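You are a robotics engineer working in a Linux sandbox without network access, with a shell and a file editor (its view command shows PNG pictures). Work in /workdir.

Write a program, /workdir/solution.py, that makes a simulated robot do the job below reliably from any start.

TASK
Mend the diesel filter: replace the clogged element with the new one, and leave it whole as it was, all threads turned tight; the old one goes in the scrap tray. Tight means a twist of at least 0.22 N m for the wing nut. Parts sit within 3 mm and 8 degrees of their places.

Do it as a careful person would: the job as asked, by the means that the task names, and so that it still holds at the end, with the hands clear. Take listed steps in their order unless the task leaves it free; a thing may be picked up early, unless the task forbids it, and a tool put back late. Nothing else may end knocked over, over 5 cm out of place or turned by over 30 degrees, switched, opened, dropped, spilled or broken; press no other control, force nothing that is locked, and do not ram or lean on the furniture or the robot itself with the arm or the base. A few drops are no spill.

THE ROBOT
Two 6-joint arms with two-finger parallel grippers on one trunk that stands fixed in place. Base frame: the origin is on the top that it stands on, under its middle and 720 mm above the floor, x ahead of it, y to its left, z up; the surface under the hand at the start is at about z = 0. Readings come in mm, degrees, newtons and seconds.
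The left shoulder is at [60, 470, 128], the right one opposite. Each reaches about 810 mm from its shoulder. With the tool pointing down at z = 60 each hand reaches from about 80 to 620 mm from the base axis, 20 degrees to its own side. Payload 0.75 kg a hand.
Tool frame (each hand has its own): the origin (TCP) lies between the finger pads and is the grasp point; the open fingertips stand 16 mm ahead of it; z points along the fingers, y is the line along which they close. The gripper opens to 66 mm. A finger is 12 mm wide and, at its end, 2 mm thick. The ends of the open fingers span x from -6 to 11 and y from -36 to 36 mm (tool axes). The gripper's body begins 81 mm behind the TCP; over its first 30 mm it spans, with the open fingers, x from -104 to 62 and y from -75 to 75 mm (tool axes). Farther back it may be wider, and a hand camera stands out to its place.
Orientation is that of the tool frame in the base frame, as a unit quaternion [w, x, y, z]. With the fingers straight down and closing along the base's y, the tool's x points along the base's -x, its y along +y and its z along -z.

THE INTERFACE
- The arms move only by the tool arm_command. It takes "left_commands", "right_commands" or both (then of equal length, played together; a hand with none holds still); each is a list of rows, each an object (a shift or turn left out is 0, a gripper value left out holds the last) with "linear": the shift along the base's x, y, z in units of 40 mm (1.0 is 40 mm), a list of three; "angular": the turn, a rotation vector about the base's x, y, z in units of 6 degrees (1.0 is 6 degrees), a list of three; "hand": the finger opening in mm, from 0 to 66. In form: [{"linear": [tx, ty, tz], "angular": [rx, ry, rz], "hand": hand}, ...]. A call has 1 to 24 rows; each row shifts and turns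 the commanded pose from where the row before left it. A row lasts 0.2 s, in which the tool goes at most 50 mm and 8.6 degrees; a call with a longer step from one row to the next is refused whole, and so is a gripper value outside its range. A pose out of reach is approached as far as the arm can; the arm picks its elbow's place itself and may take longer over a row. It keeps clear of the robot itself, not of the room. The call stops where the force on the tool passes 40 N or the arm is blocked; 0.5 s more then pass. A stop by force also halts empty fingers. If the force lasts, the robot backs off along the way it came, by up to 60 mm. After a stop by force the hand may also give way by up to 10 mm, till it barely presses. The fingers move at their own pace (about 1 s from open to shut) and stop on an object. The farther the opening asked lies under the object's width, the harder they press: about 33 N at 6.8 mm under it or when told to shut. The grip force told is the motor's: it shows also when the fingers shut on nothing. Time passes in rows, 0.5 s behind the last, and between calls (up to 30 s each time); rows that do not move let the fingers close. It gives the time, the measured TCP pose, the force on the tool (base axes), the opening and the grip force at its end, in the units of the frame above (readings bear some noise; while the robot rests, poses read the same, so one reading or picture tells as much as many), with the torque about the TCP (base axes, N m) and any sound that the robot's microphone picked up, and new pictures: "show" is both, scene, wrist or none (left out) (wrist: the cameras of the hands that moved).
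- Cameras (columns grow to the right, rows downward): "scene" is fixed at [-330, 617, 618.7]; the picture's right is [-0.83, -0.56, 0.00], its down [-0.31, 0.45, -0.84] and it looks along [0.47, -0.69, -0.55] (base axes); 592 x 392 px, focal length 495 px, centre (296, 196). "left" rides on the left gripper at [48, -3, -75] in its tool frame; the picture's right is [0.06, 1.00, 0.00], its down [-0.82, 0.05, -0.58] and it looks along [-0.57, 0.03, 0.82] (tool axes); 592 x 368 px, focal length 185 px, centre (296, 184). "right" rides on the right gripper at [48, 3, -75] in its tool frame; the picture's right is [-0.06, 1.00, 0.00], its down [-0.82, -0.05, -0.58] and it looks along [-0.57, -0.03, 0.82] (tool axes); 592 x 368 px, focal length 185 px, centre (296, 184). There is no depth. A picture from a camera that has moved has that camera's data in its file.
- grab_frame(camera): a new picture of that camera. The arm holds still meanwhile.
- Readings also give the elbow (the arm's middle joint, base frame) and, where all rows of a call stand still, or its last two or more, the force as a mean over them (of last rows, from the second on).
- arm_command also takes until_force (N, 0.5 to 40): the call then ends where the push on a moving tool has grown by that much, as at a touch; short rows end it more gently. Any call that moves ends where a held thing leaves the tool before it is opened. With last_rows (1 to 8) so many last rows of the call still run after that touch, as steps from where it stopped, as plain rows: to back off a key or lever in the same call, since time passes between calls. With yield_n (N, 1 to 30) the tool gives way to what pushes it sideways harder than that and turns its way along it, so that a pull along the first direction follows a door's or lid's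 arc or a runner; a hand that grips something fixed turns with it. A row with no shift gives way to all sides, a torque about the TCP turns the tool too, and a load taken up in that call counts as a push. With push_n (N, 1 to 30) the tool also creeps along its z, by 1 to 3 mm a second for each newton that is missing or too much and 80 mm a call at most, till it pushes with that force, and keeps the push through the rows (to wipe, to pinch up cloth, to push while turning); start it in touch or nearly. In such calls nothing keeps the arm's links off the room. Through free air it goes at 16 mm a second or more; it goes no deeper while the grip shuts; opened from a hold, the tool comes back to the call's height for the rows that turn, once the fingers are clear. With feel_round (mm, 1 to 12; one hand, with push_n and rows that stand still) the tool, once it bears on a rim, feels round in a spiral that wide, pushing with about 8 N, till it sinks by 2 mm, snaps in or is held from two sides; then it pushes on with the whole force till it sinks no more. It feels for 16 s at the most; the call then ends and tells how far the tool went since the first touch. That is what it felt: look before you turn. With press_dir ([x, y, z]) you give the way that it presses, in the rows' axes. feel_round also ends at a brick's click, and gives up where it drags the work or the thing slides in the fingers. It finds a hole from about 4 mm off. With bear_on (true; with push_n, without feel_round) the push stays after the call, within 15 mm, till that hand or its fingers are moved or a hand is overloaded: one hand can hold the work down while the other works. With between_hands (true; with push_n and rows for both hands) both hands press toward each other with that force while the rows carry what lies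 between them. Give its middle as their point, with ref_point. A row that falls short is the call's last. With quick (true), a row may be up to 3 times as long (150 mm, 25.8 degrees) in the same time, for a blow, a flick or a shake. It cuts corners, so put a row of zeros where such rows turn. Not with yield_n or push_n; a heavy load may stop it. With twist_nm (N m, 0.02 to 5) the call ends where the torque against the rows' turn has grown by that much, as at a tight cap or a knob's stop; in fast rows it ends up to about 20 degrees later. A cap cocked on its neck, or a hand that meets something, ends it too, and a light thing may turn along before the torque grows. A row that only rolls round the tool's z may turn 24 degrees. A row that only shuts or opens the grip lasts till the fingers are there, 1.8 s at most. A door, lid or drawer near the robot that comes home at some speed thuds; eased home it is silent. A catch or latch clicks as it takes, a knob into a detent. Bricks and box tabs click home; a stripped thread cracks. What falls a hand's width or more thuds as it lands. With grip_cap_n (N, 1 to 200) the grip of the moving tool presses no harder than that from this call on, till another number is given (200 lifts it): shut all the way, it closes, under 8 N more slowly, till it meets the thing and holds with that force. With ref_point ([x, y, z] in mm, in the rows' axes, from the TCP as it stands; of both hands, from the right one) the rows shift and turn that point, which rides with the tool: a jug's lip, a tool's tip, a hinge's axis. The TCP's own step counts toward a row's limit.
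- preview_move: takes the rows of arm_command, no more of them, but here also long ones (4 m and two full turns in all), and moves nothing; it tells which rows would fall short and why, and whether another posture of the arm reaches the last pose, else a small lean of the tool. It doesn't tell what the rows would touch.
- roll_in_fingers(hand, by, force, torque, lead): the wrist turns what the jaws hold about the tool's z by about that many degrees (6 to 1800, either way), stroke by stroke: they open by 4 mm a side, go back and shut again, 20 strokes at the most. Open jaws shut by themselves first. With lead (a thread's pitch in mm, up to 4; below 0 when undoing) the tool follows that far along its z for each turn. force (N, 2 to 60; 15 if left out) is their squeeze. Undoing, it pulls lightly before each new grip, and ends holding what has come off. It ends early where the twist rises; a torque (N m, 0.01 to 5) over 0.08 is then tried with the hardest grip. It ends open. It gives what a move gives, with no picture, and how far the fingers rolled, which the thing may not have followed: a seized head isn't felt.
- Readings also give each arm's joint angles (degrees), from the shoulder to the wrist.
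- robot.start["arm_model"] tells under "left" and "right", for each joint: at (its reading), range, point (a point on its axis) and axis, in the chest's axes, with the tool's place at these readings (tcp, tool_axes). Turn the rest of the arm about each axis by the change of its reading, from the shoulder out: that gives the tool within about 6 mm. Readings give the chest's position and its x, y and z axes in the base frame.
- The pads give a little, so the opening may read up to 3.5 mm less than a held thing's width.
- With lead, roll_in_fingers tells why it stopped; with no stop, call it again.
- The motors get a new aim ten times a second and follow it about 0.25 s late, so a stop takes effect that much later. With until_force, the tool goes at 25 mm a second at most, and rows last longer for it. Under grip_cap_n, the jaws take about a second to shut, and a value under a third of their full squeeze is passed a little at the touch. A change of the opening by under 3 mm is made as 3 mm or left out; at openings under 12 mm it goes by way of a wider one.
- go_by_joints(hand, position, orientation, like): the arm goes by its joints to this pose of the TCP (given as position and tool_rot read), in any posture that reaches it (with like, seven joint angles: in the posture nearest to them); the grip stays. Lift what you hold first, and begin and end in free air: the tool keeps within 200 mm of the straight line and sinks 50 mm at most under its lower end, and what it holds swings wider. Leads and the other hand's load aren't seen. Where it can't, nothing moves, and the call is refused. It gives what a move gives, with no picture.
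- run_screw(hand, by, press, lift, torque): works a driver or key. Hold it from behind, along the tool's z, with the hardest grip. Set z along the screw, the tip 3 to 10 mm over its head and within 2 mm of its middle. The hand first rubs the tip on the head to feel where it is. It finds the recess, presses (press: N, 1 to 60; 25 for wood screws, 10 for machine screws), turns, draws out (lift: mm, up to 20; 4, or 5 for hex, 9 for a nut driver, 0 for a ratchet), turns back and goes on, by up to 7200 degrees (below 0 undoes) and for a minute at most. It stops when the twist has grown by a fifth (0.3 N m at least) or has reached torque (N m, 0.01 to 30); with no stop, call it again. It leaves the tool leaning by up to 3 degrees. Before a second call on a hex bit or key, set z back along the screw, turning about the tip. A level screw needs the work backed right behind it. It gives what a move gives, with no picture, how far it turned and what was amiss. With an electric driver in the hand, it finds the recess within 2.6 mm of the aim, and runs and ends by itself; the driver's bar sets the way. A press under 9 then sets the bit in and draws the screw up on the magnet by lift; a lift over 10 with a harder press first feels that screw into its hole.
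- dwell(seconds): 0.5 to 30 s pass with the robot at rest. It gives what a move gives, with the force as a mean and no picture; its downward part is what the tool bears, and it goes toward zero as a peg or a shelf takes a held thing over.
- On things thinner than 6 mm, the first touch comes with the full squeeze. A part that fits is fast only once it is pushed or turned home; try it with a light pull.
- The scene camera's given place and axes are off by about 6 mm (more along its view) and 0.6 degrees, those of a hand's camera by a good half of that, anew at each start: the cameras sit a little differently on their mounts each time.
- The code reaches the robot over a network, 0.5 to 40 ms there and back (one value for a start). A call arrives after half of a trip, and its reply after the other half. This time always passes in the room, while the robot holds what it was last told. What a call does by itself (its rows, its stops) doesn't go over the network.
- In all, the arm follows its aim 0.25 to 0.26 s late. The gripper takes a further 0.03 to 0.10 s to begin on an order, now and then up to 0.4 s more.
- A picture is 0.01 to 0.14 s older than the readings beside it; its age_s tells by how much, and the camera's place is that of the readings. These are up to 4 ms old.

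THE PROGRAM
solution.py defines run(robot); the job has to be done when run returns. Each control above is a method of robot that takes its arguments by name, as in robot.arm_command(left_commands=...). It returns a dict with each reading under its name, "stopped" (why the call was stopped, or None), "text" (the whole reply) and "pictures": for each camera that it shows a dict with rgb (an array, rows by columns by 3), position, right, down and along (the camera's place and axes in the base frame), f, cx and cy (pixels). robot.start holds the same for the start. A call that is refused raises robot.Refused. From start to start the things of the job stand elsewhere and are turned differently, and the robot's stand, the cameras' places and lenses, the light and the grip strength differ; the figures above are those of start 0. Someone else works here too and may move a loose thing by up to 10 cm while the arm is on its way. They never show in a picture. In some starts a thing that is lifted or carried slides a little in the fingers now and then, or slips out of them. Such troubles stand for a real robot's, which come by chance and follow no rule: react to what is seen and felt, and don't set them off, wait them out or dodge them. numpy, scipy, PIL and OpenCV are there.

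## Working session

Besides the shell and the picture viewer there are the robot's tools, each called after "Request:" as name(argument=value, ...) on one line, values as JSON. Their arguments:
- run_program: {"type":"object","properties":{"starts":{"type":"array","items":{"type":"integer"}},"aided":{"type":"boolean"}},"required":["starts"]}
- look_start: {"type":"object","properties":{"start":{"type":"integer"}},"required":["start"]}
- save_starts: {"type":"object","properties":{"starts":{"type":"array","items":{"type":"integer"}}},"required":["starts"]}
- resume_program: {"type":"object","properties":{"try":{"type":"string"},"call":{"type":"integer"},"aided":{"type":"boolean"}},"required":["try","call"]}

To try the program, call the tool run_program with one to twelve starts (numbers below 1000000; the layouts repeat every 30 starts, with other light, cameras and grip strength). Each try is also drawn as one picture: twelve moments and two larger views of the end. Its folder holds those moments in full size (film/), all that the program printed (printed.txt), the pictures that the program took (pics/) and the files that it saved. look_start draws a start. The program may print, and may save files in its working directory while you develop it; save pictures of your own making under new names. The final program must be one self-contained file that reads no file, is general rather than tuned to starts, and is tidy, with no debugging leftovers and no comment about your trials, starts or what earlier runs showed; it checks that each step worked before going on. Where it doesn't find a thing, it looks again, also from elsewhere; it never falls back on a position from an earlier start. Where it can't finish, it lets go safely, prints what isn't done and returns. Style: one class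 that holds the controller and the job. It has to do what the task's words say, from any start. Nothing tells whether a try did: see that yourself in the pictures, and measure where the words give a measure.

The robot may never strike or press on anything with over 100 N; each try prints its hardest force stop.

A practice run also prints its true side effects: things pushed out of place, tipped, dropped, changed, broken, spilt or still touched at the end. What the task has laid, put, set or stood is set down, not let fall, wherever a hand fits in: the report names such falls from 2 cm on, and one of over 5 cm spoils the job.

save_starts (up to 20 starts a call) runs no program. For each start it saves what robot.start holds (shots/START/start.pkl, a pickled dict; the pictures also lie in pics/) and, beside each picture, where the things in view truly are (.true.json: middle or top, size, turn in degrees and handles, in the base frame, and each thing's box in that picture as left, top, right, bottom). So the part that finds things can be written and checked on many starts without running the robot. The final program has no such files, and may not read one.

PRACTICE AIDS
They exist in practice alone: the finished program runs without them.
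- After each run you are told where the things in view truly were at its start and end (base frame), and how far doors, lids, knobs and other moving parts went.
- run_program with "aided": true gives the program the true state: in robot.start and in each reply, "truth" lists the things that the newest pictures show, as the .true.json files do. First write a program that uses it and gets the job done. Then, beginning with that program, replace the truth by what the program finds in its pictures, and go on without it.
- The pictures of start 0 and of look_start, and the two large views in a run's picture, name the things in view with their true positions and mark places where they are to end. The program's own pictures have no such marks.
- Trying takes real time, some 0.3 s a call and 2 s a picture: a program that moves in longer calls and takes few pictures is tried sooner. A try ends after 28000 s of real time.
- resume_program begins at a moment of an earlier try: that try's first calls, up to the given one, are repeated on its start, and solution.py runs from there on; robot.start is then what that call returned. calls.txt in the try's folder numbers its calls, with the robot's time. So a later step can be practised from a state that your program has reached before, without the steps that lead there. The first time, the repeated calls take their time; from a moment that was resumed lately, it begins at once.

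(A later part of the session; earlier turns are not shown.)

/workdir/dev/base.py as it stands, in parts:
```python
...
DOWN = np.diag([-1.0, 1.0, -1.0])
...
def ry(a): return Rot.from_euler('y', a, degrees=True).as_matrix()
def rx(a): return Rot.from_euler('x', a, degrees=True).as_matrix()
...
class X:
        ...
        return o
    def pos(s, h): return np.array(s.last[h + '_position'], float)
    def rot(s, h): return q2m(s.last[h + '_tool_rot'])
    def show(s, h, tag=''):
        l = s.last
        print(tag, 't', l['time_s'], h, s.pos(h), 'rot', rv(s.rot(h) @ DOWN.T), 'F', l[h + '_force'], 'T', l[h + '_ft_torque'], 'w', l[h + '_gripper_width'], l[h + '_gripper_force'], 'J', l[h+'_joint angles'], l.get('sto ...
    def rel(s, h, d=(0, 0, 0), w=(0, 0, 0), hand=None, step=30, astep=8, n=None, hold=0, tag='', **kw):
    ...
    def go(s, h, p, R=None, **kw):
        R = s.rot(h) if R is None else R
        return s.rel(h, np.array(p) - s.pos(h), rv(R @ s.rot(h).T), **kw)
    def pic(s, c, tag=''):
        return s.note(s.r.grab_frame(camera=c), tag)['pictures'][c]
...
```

View /tmp/m.png

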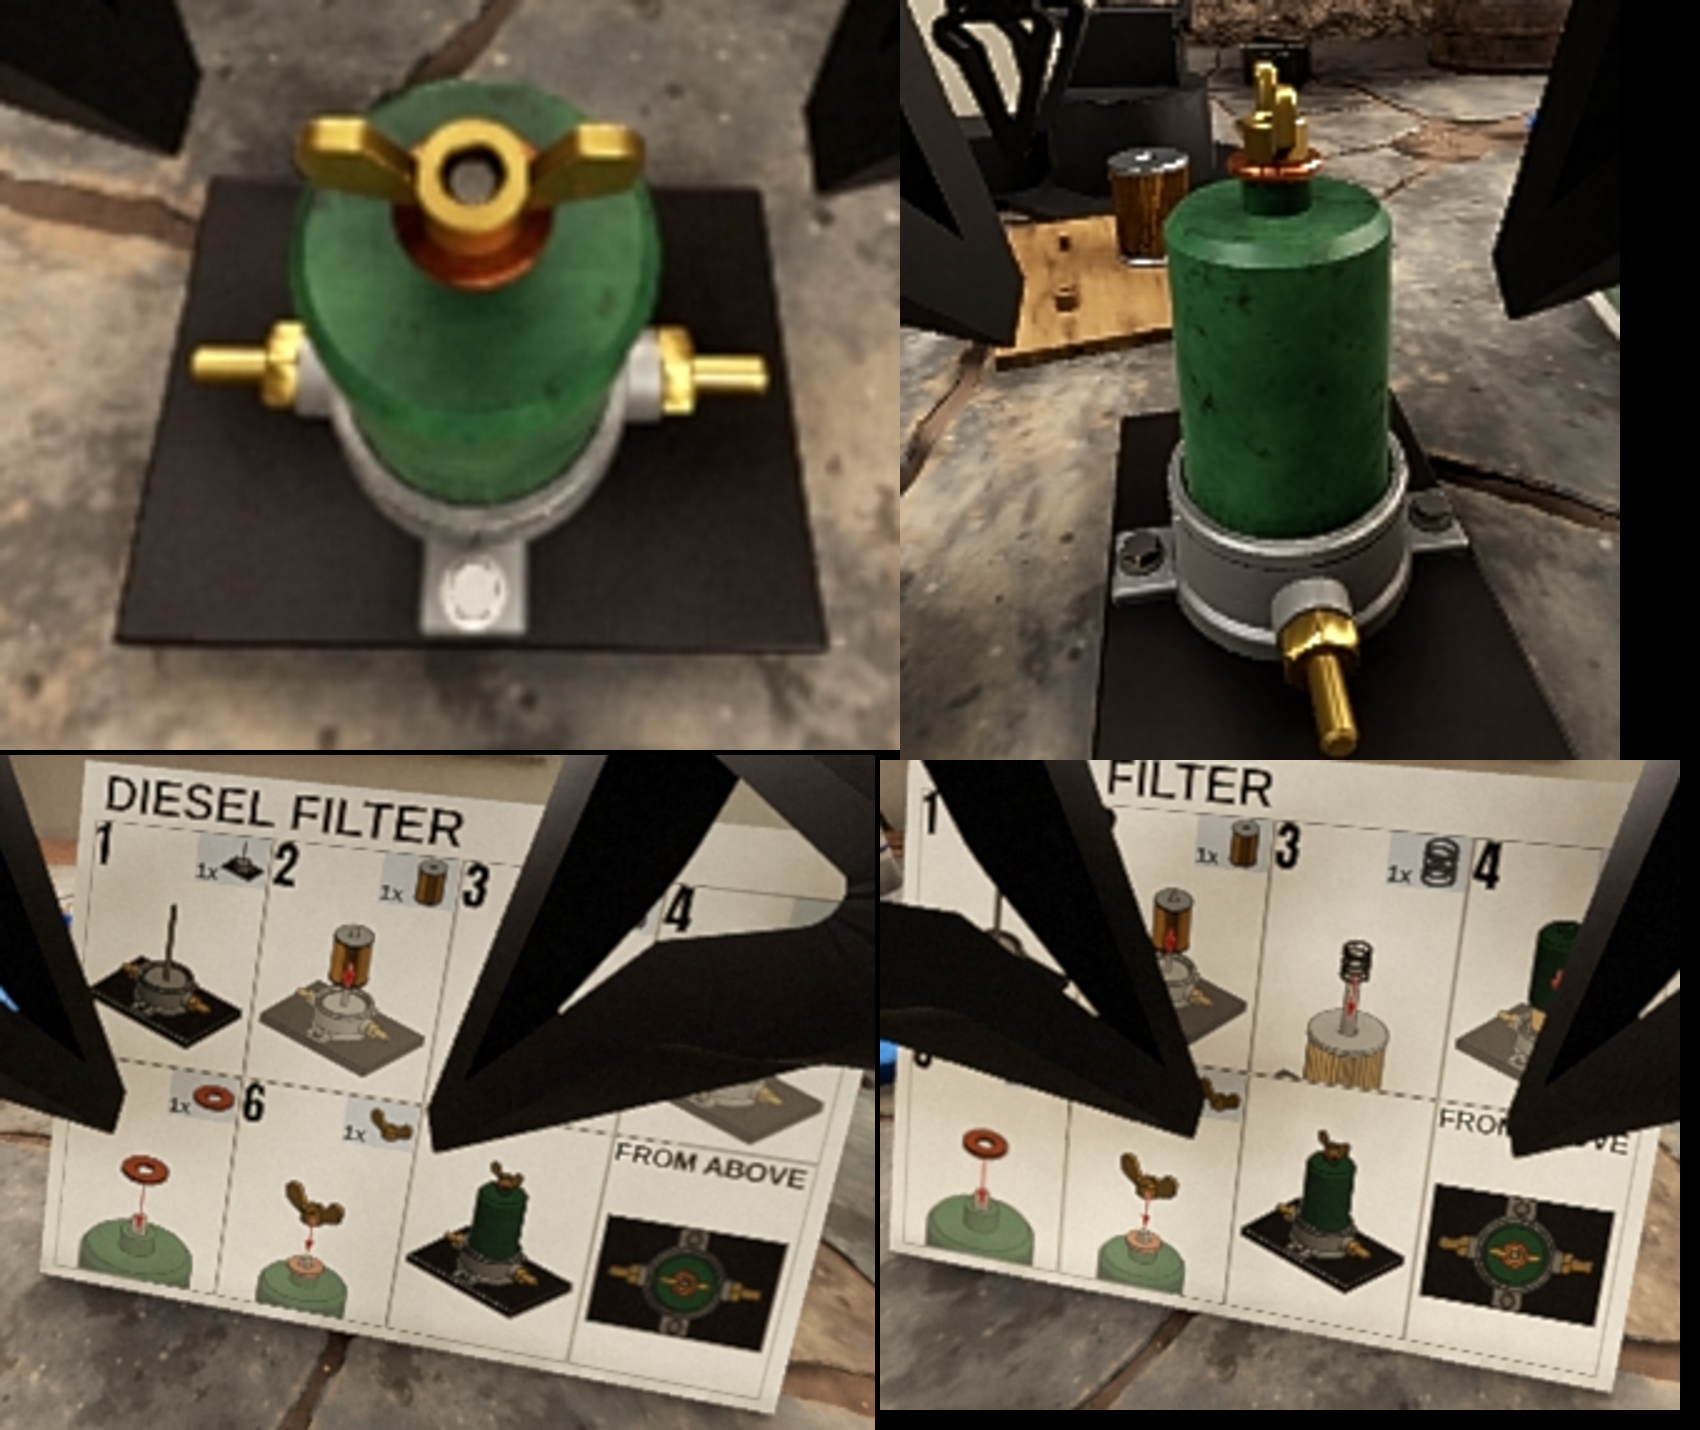

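```bash
cd /workdir; cat > dev/vis.py <<'EOF'
import numpy as np, cv2, json, pickle
from scipy.spatial.transform import Rotation as Rot
np.set_printoptions(precision=2, suppress=True, linewidth=160)
def rz(a): return Rot.from_euler('z', a, degrees=True).as_matrix()
def camof(p):
    R=np.array([p['right'],p['down'],p['along']],float).T
    u,_,v=np.linalg.svd(R); R=u@v
    return dict(R=R,t=np.array(p['position'],float),f=p['f'],c=np.array([p['cx'],p['cy']],float))
def proj(c,P):
    q=(np.asarray(P,float)-c['t'])@c['R']
    return q[...,:2]/q[...,2:]*c['f']+c['c']-0.5
def load(fn):
    p=json.load(open(fn.replace('.png','.json'))); p['rgb']=cv2.imread(fn)[...,::-1].copy(); return p
def circle(c,r,z,n=48):
    a=np.linspace(0,2*np.pi,n+1); return np.stack([c[0]+r*np.cos(a),c[1]+r*np.sin(a),np.full(n+1,z)],1)
def draw(img,c,lines,s=2,col=(255,0,255)):
    im=cv2.resize(img,None,fx=s,fy=s,interpolation=cv2.INTER_CUBIC)
    for L in lines:
        u=(proj(c,L)+0.5)*s-0.5
        cv2.polylines(im,[np.round(u*16).astype(np.int32)],False,col,1,cv2.LINE_AA,4)
    return im
def tile(ims,cols):
    h=max(i.shape[0] for i in ims); w=max(i.shape[1] for i in ims)
    W=np.zeros((h*((len(ims)+cols-1)//cols),w*min(cols,len(ims)),3),np.uint8)
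    for k,i in enumerate(ims): W[(k//cols)*h:(k//cols)*h+i.shape[0],(k%cols)*w:(k%cols)*w+i.shape[1]]=i
    return W
def save(im,fn='/tmp/m.png'): cv2.imwrite(fn,im[...,::-1])
EOF
cat > /tmp/t.py <<'EOF'
import sys; sys.path.insert(0,'/workdir/dev')
from vis import *
c=np.array([153,61,0.]); R=rz(-85)
pl=np.array([[80,55,10],[-80,55,10],[-80,-55,10],[80,-55,10],[80,55,10]])@R.T+c
b=np.array([[85,75,10],[-85,75,10],[-85,-75,10],[85,-75,10],[85,75,10]])@rz(-77).T+[79,291,0]
L=[pl,circle(c,27,124),circle(c,12,137),circle(c,4,143),circle(c,33,46),b,circle([90,302],22,69)]
ims=[]
for f in ['008_left','011_left','062_left','066_right','069_right','070_scene']:
    p=load(f'/workdir/runs/003_start0/pics/{f}.png'); ims.append(draw(p['rgb'],camof(p),L,1))
save(tile(ims,3))
EOF
python3 /tmp/t.py
```

```text
(no output)
```

View /tmp/m.png

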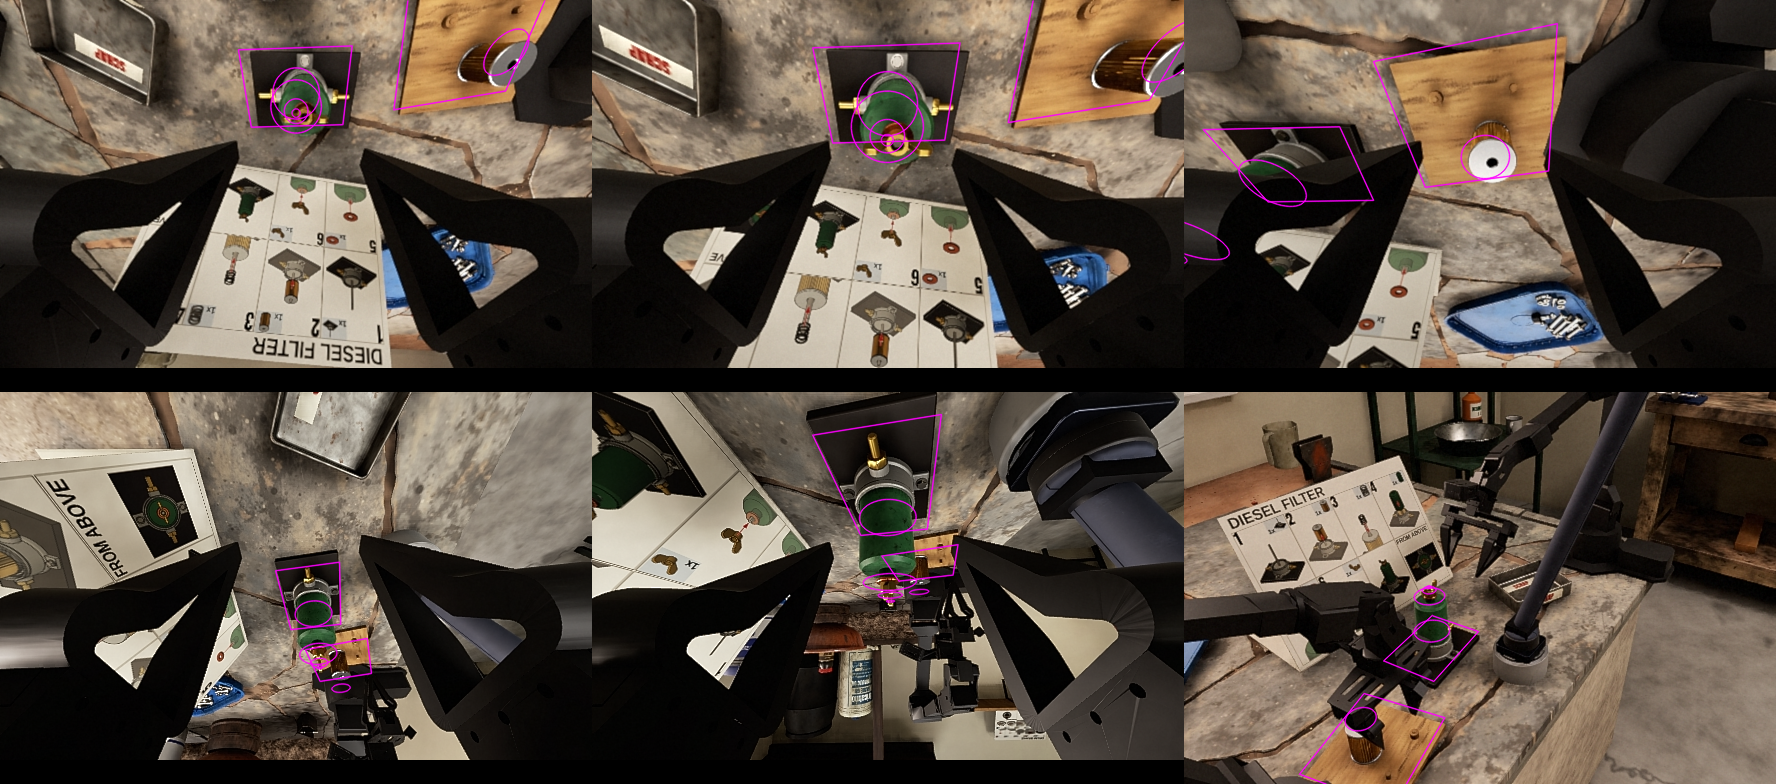

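```bash
cd /workdir; cat > dev/e2.py <<'EOF'
def run(robot):
    x = X(robot)
    c = np.array(x.truth['filter head']['centre'])
    x.rel('right', (0, -150, 30)); x.rel('left', (0, 150, 30))
    for h, sg in (('left', 1), ('right', -1)):
        def v(dx, dy, z, yaw=0, tilt=0, hand=None, roll=0):
            x.go(h, [c[0] + dx, c[1] + dy, z], rx(roll) @ rz(yaw) @ ry(tilt) @ DOWN, hand=hand, hold=2, show='wrist', tag=h); x.show(h)
        v(0, sg*100, 280)
        v(0, 0, 280)
        v(0, 0, 230)
        v(0, 0, 190)
        v(0, 0, 190, hand=40)
        v(0, 0, 190, hand=20)
        v(0, 0, 190, hand=0)
        v(20, 0, 190, hand=66)
        v(0, 0, 190)
        v(-20, 0, 190)
        v(0, 0, 190)
        v(0, 20, 190)
        v(0, 0, 190)
        v(0, -20, 190)
        v(0, 0, 190)
        v(0, 0, 190, 40)
        v(0, 0, 190, 80)
        v(0, 0, 190, 40)
        v(0, 0, 190, 0)
        v(0, 0, 190, -40)
        v(0, 0, 190, -80)
        v(0, 0, 190, -40)
        v(0, 0, 190, 0)
        v(0, 0, 190, 0, 15)
        v(0, 0, 190, 0, 0)
        v(0, 0, 190, 0, -10)
        v(0, 0, 190, 0, 0)
        v(0, 0, 190, 0, 0, roll=10)
        v(0, 0, 190, 0, 0)
        v(0, 0, 190, 0, 0, roll=-10)
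        v(0, 0, 190, 0, 0)
        v(0, sg*110, 200)
        v(0, sg*110, 120)
        v(0, sg*110, 50)
        v(0, sg*110, 140)
        v(-40, sg*200, 140)
        v(-40, sg*230, 220)
        v(60, sg*230, 220)
        v(60, sg*250, 300)
        x.go(h, [280, sg*300, 300], DOWN)
    x.pic('scene')
    x.save()
EOF
cat dev/base.py dev/e2.py > solution.py
```

```text
(no output)
```

Request:
run_program(starts=[0,6,10], aided=true)

```text
start 0: the program ran to its end; ended at 123 s after 83 calls; force stops 0; side effects: none; picture: runs/004_start0/film.png
truly, at the start (base frame, mm): filter head middle [153.0, 61.0, 72.0], turned -85.0 degrees; new element middle [90.0, 302.0, 39.0], turned -43.0 degrees; filter cover middle [153.0, 61.0, 87.0], turned -85.0 degrees; copper washer middle [153.0, 61.0, 135.0], turned -85.0 degrees; wing nut middle [153.0, 61.0, 147.0], turned -85.0 degrees; leaflet middle [401.0, 20.0, 133.0], turned -95.0 degrees; scrap tray middle [108.0, -226.0, 18.0], turned -114.0 degrees; filter board middle [79.0, 291.0, 11.0], turned -77.0 degrees; thick short bolt middle [452.0, 469.0, 11.0], turned 67.0 degrees; thin short bolt middle [478.0, 505.0, 9.0], turned 105.0 degrees
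truly, at the end (base frame, mm): filter head middle [153.0, 61.0, 72.0], turned -85.0 degrees; new element middle [90.0, 302.0, 39.0], turned -43.0 degrees; filter cover middle [153.0, 61.0, 87.0], turned -85.0 degrees; copper washer middle [153.0, 61.0, 135.0], turned -85.0 degrees; wing nut middle [153.0, 61.0, 147.0], turned -85.0 degrees; scrap tray middle [108.0, -226.0, 18.0], turned -114.0 degrees; filter board middle [79.0, 291.0, 11.0], turned -77.0 degrees; leaflet middle [401.0, 20.0, 133.0], turned -95.0 degrees; thick short bolt middle [452.0, 469.0, 11.0], turned 67.0 degrees; thin short bolt middle [478.0, 505.0, 9.0], turned 105.0 degrees; ball stud middle [544.0, 512.0, 16.0], turned to -0.0 degrees (shut 0.0, open 22.0)
truly, parts that move: ball stud turns from 0 (shut) to 22 (open) degrees: -0 at the start, -0 to -0 on the way, -0 at the end
5, -0.04, 0.01] w 66.0 0.1 J [74.4, 50.9, 0.0, 16.4, 16.0, 115.2, 81.4] None
 t 101.2 right [150.7  63.  184.8] rot [-1.26  0.69  0.57] F [1.4, 8.9, 2.3] T [-0.16, 0.06, 0.04] w 66.0 0.1 J [80.2, 47.8, 0.0, 22.9, 0.5, 110.7, 79.7] None
 t 102.5 right [153.3  62.  191.1] rot [  0.57 -10.21   0.46] F [2.0, 12.3, 2.8] T [-0.05, 0.06, 0.0] w 66.0 0.0 J [83.8, 41.1, 0.0, 34.9, -10.3, 102.2, 80.9] None
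 t 103.9 right [153.9  58.  202.3] rot [ 0.92 -0.34 -0.46] F [-1.6, -11.5, -4.9] T [0.15, -0.09, 0.0] w 66.0 0.1 J [80.0, 43.1, 0.0, 28.3, -0.2, 107.6, 80.4] None
 t 105.2 right [152.5  62.2 177.8] rot [ 8.83  0.11 -0.11] F [2.1, 11.3, 2.9] T [-0.18, -0.03, -0.03] w 66.0 0.0 J [79.5, 32.4, 0.0, 52.6, 1.8, 86.3, 79.6] None
 t 106.5 right [154.4  59.5 201.4] rot [ 1.26 -0.23 -0.11] F [-1.4, -12.2, -4.8] T [0.18, 0.0, 0.06] w 66.0 0.0 J [79.9, 43.2, 0.0, 28.3, 0.1, 107.2, 79.9] None
 t 107.4 right [154.   58.3 193.4] rot [-2.18  0.    0.  ] F [0.8, 3.9, 0.8] T [-0.15, 0.06, 0.04] w 66.0 0.1 J [80.1, 50.1, 0.0, 16.7, -0.4, 115.4, 79.8] None
 t 108.6 right [153.4  61.7 182. ] rot [-1.26  0.11  0.  ] F [2.5, 13.4, 4.0] T [-0.19, -0.03, 0.0] w 66.0 0.1 J [80.1, 45.9, 0.0, 27.0, 0.0, 108.2, 80.0] None
 t 110.3 right [152.3 -49.1 207.8] rot [ 0.57 -0.11  0.  ] F [1.5, 8.7, 3.6] T [-0.17, 0.01, -0.06] w 66.0 0.1 J [77.6, 13.6, 0.0, 76.0, 0.0, 89.7, 77.6] None
 t 111.8 right [152.2 -52.4 130.9] rot [ 1.6  -0.46 -0.11] F [-0.1, 1.0, 2.0] T [-0.18, -0.03, 0.02] w 66.0 0.1 J [77.5, 14.2, 0.0, 90.1, 0.0, 74.1, 77.6] None
 t 113.3 right [152.4 -49.8  50.5] rot [-0.11  0.23  0.23] F [0.6, 0.5, 2.2] T [-0.16, 0.04, -0.01] w 66.0 0.0 J [77.5, 21.1, 0.0, 95.9, 0.3, 63.1, 77.1] None
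 t 114.9 right [152.  -50.2 124.7] rot [-1.6   0.46  0.11] F [0.6, 3.6, -2.3] T [-0.05, 0.04, 0.01] w 66.0 0.0 J [77.6, 17.0, 0.0, 87.1, 0.2, 77.6, 77.3] None
 t 116.6 right [ 114.  -136.3  148.8] rot [ 0.8  -0.11  0.  ] F [1.3, 5.6, 0.7] T [-0.15, 0.06, -0.02] w 66.0 0.0 J [80.8, -2.5, 0.0, 108.3, 0.1, 73.4, 80.7] None
 t 118.1 right [ 111.3 -169.6  216.4] rot [-0.23 -0.11  0.23] F [0.0, 0.4, -3.7] T [0.14, 0.01, -0.03] w 66.0 0.2 J [80.4, -10.1, 0.0, 103.5, -0.1, 86.8, 80.2] None
 t 119.8 right [ 212.9 -169.8  224.7] rot [ 0.69  0.23 -0.34] F [-1.9, -4.1, -2.6] T [0.14, -0.09, -0.02] w 66.0 0.2 J [62.7, -4.7, 0.0, 96.1, 0.5, 88.0, 63.0] None
 t 121.4 right [ 215.6 -183.7  296.3] rot [-0.34  0.34 -0.23] F [-0.1, 0.2, -3.8] T [0.19, -0.03, -0.01] w 66.0 0.1 J [61.4, -4.7, 0.0, 82.4, 0.2, 102.9, 61.5] None

start 6: the program ran to its end; ended at 125 s after 83 calls; force stops 1, the hardest at 59 N; side effects: none; picture: runs/004_start6/film.png
truly, at the start (base frame, mm): filter head middle [152.0, -21.0, 72.0], turned 115.0 degrees; new element middle [142.0, -188.0, 39.0], turned 42.0 degrees; filter cover middle [152.0, -21.0, 87.0], turned 115.0 degrees; wing nut middle [152.0, -21.0, 147.0], turned 115.0 degrees; scrap top [163.0, 220.0, 4.0], turned 127.0 degrees; scrap tray middle [163.0, 220.0, 18.0], turned 127.0 degrees; filter board middle [152.0, -241.0, 11.0], turned 71.0 degrees
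truly, at the end (base frame, mm): filter head middle [152.0, -21.0, 72.0], turned 115.0 degrees; new element middle [142.0, -189.0, 39.0], turned 41.0 degrees; filter cover middle [152.0, -21.0, 87.0], turned 115.0 degrees; copper washer middle [152.0, -21.0, 135.0], turned 115.0 degrees; wing nut middle [152.0, -21.0, 147.0], turned 115.0 degrees; scrap top [164.0, 221.0, 4.0], turned 127.0 degrees; scrap tray middle [164.0, 221.0, 18.0], turned 127.0 degrees; filter board middle [152.0, -241.0, 11.0], turned 71.0 degrees
, 0.06, 0.0] w 65.5 0.0 J [78.3, 21.4, 0.0, 69.3, 0.7, 90.6, 77.4] None
 t 104.8 right [151.2 -21.  189.8] rot [ -0.11 -10.44   0.11] F [0.8, 9.0, 1.5] T [-0.1, 0.08, -0.04] w 65.5 0.0 J [83.0, 18.7, 0.0, 72.6, -10.3, 87.5, 83.2] None
 t 106.1 right [152.1 -24.2 197.1] rot [ 1.03 -0.34 -0.34] F [-0.2, -5.4, -2.2] T [0.02, -0.02, -0.03] w 65.5 0.0 J [78.4, 18.5, 0.0, 70.9, 0.0, 89.6, 78.7] None
 t 107.4 right [154.6 -18.8 183.7] rot [ 9.06  0.11 -0.46] F [1.7, 7.2, 1.3] T [-0.15, -0.04, 0.0] w 65.5 0.0 J [77.3, 14.2, 0.0, 80.3, 2.1, 76.7, 77.3] None
 t 108.7 right [150.5 -23.4 197.3] rot [1.03 0.23 0.57] F [-0.7, -6.7, -3.0] T [0.12, 0.02, 0.0] w 65.5 0.0 J [78.3, 18.7, 0.0, 70.6, 0.5, 89.8, 77.7] None
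 t 110.0 right [153.6 -20.1 189.7] rot [-10.21   0.    -0.23] F [-1.2, -8.2, -3.8] T [0.18, 0.06, 0.02] w 65.5 0.1 J [79.1, 28.4, 0.0, 57.3, -2.0, 104.4, 78.9] None
 t 111.4 right [151.2 -18.6 182.6] rot [-0.92 -0.23 -0.11] F [2.0, 8.7, 1.8] T [-0.15, -0.01, -0.03] w 65.5 0.0 J [78.7, 21.1, 0.0, 69.7, -0.3, 90.1, 78.8] None
 t 113.1 right [ 152.5 -130.2  205.3] rot [0.34 0.34 0.11] F [1.5, 5.1, 1.8] T [-0.14, -0.02, 0.01] w 65.5 0.1 J [74.6, -1.4, 0.0, 96.1, 0.5, 85.1, 74.4] None
 t 114.6 right [ 149.6 -132.1  128.9] rot [ 1.38 -0.34  0.23] F [-0.2, 0.9, 3.6] T [-0.13, 0.09, -0.02] w 65.5 0.1 J [75.1, 0.4, 0.0, 109.0, 0.1, 69.2, 74.8] None
 t 116.2 right [ 157.1 -126.6   87. ] rot [ 2.52 -1.15  0.57] F [-0.9, 0.2, 6.2] T [-0.2, -0.01, 0.05] w 65.5 0.1 J [74.5, 4.0, 0.0, 113.1, -0.5, 60.2, 74.2] stopped in row 4 (right hand): the force on the tool passed its limit at 59 N (the readings are from after the stop); the commanded pose is now the measured one
 t 117.5 right [ 149.2 -132.1  138.7] rot [-0.92  0.46 -0.34] F [1.1, -0.5, -2.0] T [0.14, -0.01, -0.02] w 65.5 0.1 J [75.0, 1.2, 0.0, 105.9, 0.3, 73.8, 75.2] None
 t 119.2 right [ 114.1 -219.   142.5] rot [ 0.57  0.11 -0.11] F [1.8, 3.9, 1.7] T [-0.13, 0.05, -0.01] w 65.5 0.0 J [77.6, -17.1, 0.0, 124.6, 0.3, 72.0, 77.6] None
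 t 120.8 right [ 112.  -255.1  216.9] rot [-0.11 -0.23 -0.11] F [-0.7, -0.2, -2.9] T [0.16, 0.02, 0.01] w 65.5 0.1 J [76.6, -26.1, 0.0, 117.5, -0.1, 88.7, 76.6] None
 t 122.5 right [ 209.6 -250.6  223.6] rot [0.23 0.   0.11] F [-3.2, -2.5, -2.1] T [-0.1, 0.01, -0.02] w 65.5 0.0 J [55.6, -17.7, 0.0, 109.3, 0.2, 88.3, 55.4] None
 t 124.0 right [ 215.9 -265.4  297. ] rot [-0.11  0.34  0.  ] F [-0.1, -1.2, -2.9] T [0.11, -0.12, 0.0] w 65.5 0.1 J [52.5, -17.8, 0.0, 95.2, 0.2, 102.8, 52.5] None

start 10: the program ran to its end; ended at 122 s after 83 calls; force stops 0; side effects: none; picture: runs/004_start10/film.png
truly, at the start (base frame, mm): filter head middle [231.0, -34.0, 72.0], turned -106.0 degrees; new element middle [76.0, 189.0, 39.0], turned 159.0 degrees; filter cover middle [231.0, -34.0, 87.0], turned -106.0 degrees; copper washer middle [231.0, -34.0, 135.0], turned -106.0 degrees; wing nut middle [231.0, -34.0, 147.0], turned -106.0 degrees; scrap top [53.0, -192.0, 4.0], turned -81.0 degrees; leaflet middle [471.0, -47.0, 133.0], turned -94.0 degrees; filter board middle [112.0, 179.0, 11.0], turned -91.0 degrees; scrap tray middle [53.0, -192.0, 18.0], turned -81.0 degrees
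truly, at the end (base frame, mm): filter head middle [231.0, -34.0, 72.0], turned -106.0 degrees; new element middle [76.0, 189.0, 39.0], turned 159.0 degrees; filter cover middle [231.0, -34.0, 87.0], turned -106.0 degrees; copper washer middle [231.0, -34.0, 135.0], turned -106.0 degrees; wing nut middle [231.0, -34.0, 147.0], turned -106.0 degrees; scrap top [53.0, -192.0, 4.0], turned -81.0 degrees; filter board middle [112.0, 179.0, 11.0], turned -91.0 degrees; thick short bolt middle [502.0, 419.0, 11.0], turned 67.0 degrees; leaflet middle [471.0, -47.0, 133.0], turned -94.0 degrees; scrap tray middle [53.0, -192.0, 18.0], turned -81.0 degrees; thin short bolt middle [528.0, 455.0, 9.0], turned 105.0 degrees; ball stud middle [594.0, 462.0, 16.0], turned to -0.0 degrees (shut 0.0, open 22.0)
truly, parts that move: ball stud turns from 0 (shut) to 22 (open) degrees: -0 at the start, -0 to -0 on the way, -0 at the end
14, -0.06] w 66.0 0.1 J [62.9, 26.9, 0.0, 60.1, 13.5, 99.2, 64.6] None
 t 100.8 right [231.  -32.2 181.3] rot [-1.03  1.15  0.46] F [2.8, 8.2, 2.1] T [-0.17, 0.11, -0.03] w 66.0 0.0 J [68.3, 23.6, 0.0, 66.0, 0.7, 91.8, 67.8] None
 t 102.1 right [232.3 -34.4 191. ] rot [ -0.11 -10.21   0.23] F [2.2, 8.3, 1.4] T [-0.15, 0.06, 0.0] w 66.0 0.1 J [72.6, 19.6, 0.0, 71.0, -9.7, 86.4, 72.6] None
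 t 103.4 right [230.1 -35.9 198.4] rot [ 0.92 -0.8  -0.34] F [-2.9, -7.0, -2.7] T [0.12, -0.12, 0.0] w 66.0 0.1 J [68.8, 20.9, 0.0, 67.0, -0.4, 91.0, 69.1] None
 t 104.7 right [231.4 -31.9 181.2] rot [ 8.95  0.46 -0.34] F [2.9, 6.9, 1.1] T [-0.18, 0.01, 0.03] w 66.0 0.0 J [67.0, 16.7, 0.0, 77.1, 4.0, 78.3, 66.7] None
 t 106.1 right [230.8 -36.4 198.6] rot [1.15 0.11 0.57] F [-2.1, -5.6, -3.2] T [0.22, -0.02, -0.01] w 66.0 0.0 J [68.3, 20.9, 0.0, 67.0, 0.5, 91.1, 67.7] None
 t 107.4 right [230.5 -34.7 189.9] rot [-9.76 -0.46  0.  ] F [-2.4, -7.9, -3.3] T [0.18, -0.01, 0.04] w 66.0 0.1 J [70.2, 29.5, 0.0, 55.3, -3.8, 104.1, 69.4] None
 t 108.7 right [231.8 -31.5 181.4] rot [-1.38  0.46 -0.34] F [3.1, 7.8, 2.5] T [-0.2, 0.07, -0.01] w 66.0 0.1 J [68.7, 23.9, 0.0, 65.5, -0.1, 92.0, 69.0] None
 t 110.4 right [ 231.7 -141.8  205.2] rot [0.69 0.11 0.11] F [2.4, 5.4, 1.3] T [-0.21, 0.02, -0.02] w 66.0 0.0 J [62.2, 1.8, 0.0, 92.1, 0.4, 85.5, 62.0] None
 t 111.9 right [ 230.8 -146.9  125.6] rot [ 1.15 -0.23  0.  ] F [-0.1, 0.6, 2.4] T [-0.16, 0.13, -0.02] w 66.0 0.1 J [62.0, 3.5, 0.0, 105.6, 0.3, 69.7, 61.9] None
 t 113.4 right [ 230.2 -144.7   52. ] rot [-0.11 -0.23 -0.11] F [0.1, 0.4, 1.4] T [-0.1, 0.09, -0.01] w 66.0 0.1 J [62.5, 10.6, 0.0, 111.7, -0.2, 57.7, 62.6] None
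 t 114.9 right [ 228.2 -146.4  128.9] rot [-1.26  0.46  0.11] F [1.0, -0.3, -2.6] T [0.2, -0.06, 0.03] w 66.0 0.1 J [62.6, 4.9, 0.0, 103.2, -0.1, 73.3, 62.5] None
 t 116.6 right [ 193.2 -231.1  148.3] rot [ 0.46 -0.34  0.34] F [2.2, 4.0, 0.2] T [-0.01, -0.05, 0.01] w 66.0 0.1 J [60.9, -14.3, 0.0, 120.9, 0.0, 72.8, 60.5] None
 t 118.2 right [ 192.3 -265.3  219.2] rot [ 0.23  0.23 -0.23] F [-0.7, -0.2, -3.2] T [0.16, -0.06, 0.03] w 66.0 0.2 J [56.9, -21.8, 0.0, 113.7, 0.3, 88.1, 57.0] None
 t 119.8 right [ 288.4 -265.   217.8] rot [ 0.34  0.34 -0.11] F [-3.3, -1.8, -1.9] T [-0.14, 0.15, -0.03] w 66.0 0.1 J [41.6, -9.8, 0.0, 102.9, 0.4, 86.9, 41.7] None
 t 121.4 right [ 293.4 -280.6  301.7] rot [ 0.11 -0.11  0.  ] F [-2.1, -1.2, -3.1] T [0.17, -0.09, -0.03] w 66.0 0.0 J [39.0, -9.8, 0.0, 86.7, 0.1, 102.9, 39.0] None
```

```bash
cd /workdir; cat > dev/ba1.py <<'EOF'
import sys; sys.path.insert(0,'/workdir/dev')
from vis import *
from scipy.optimize import least_squares
from scipy.sparse import lil_matrix
run=sys.argv[1]
log=pickle.load(open(run+'/log.pkl','rb'))
fr=[]
for tag,o in log:
    if tag in('left','right'):
        p=o['pictures'][tag]; fr.append(dict(h=tag,o=o,rgb=p['rgb'],cam=camof(p)))
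S=1.25; X0,Y0,W,H=-150,-450,480,720
def Hmat(c,z=0):
    K=np.array([[c['f'],0,c['c'][0]-.5],[0,c['f'],c['c'][1]-.5],[0,0,1]])
    Rt=c['R'].T
    return K@np.column_stack([Rt[:,0],Rt[:,1],Rt@(np.array([0,0,z])-c['t'])])
A=np.array([[S,0,X0],[0,S,Y0],[0,0,1]])
sift=cv2.SIFT_create(3000,contrastThreshold=0.01)
for f in fr:
    g=cv2.cvtColor(f['rgb'],cv2.COLOR_RGB2GRAY); f['g']=g
    M=Hmat(f['cam'])@A
    o=cv2.warpPerspective(g,M,(W,H),flags=cv2.INTER_CUBIC|cv2.WARP_INVERSE_MAP)
    m=(cv2.erode((cv2.blur(g,(3,3))>45).astype(np.uint8),np.ones((5,5)))); m[300:]=0
    m=cv2.warpPerspective(m,M,(W,H),flags=cv2.INTER_NEAREST|cv2.WARP_INVERSE_MAP)
    k,d=sift.detectAndCompute(o,m)
    pts=np.array([q.pt for q in k]); f['xy']=pts*S+[X0,Y0]; f['uv']=cv2.perspectiveTransform(pts[None],M)[0]; f['d']=d; f['o_img']=o
print([len(f['xy']) for f in fr])
save(tile([np.dstack([fr[i]['o_img']]*3) for i in (1,3,16,40)],4))
bf=cv2.BFMatcher()
pairs=[]
for i in range(len(fr)):
    for j in range(i+1,len(fr)):
        if j-i>3 and (i*7+j*3)%6: continue
        m=bf.knnMatch(fr[i]['d'],fr[j]['d'],k=2)
        m=np.array([(a.queryIdx,a.trainIdx) for a,b in m if a.distance<0.75*b.distance])
        if len(m)<15: continue
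        m=m[np.linalg.norm(fr[i]['xy'][m[:,0]]-fr[j]['xy'][m[:,1]],axis=1)<70]
        if len(m)<15: continue
        Hh,inl=cv2.findHomography(fr[i]['xy'][m[:,0]],fr[j]['xy'][m[:,1]],cv2.RANSAC,1.5)
        m=m[inl[:,0]>0]
        if len(m)<15: continue
        if len(m)>80: m=m[np.random.permutation(len(m))[:80]]
        pairs.append((i,j,fr[i]['uv'][m[:,0]],fr[j]['uv'][m[:,1]]))
print(len(pairs),np.median([len(p[2]) for p in pairs]))
pickle.dump((pairs,[dict(h=f['h'],cam=f['cam'],o={k:v for k,v in f['o'].items() if k!='pictures'}) for f in fr],log[0][1]['arm_model']),open(run+'/pairs.pkl','wb'))
EOF
time python3 dev/ba1.py runs/004_start0
```

```text
[2603, 2509, 2361, 1976, 2177, 2104, 2404, 2107, 2130, 2110, 2110, 1967, 2129, 2117, 2083, 2332, 1863, 2461, 2076, 2523, 1817, 2493, 2150, 2382, 2073, 2047, 2134, 1743, 1966, 2176, 2265, 1976, 1331, 892, 1307, 1704, 1959, 1729, 2069, 2270, 2369, 2350, 2095, 2011, 2250, 2618, 2060, 1975, 2122, 2057, 2029, 1866, 2033, 2165, 2351, 2222, 2395, 2090, 2342, 2232, 2309, 2018, 2237, 2061, 2233, 2232, 1679, 2121, 2051, 2079, 2139, 1352, 674, 1243, 1790, 2230, 2068, 2491]
706 80.0
real	0m39.514s
user	1m12.263s
sys	0m1.049s
```

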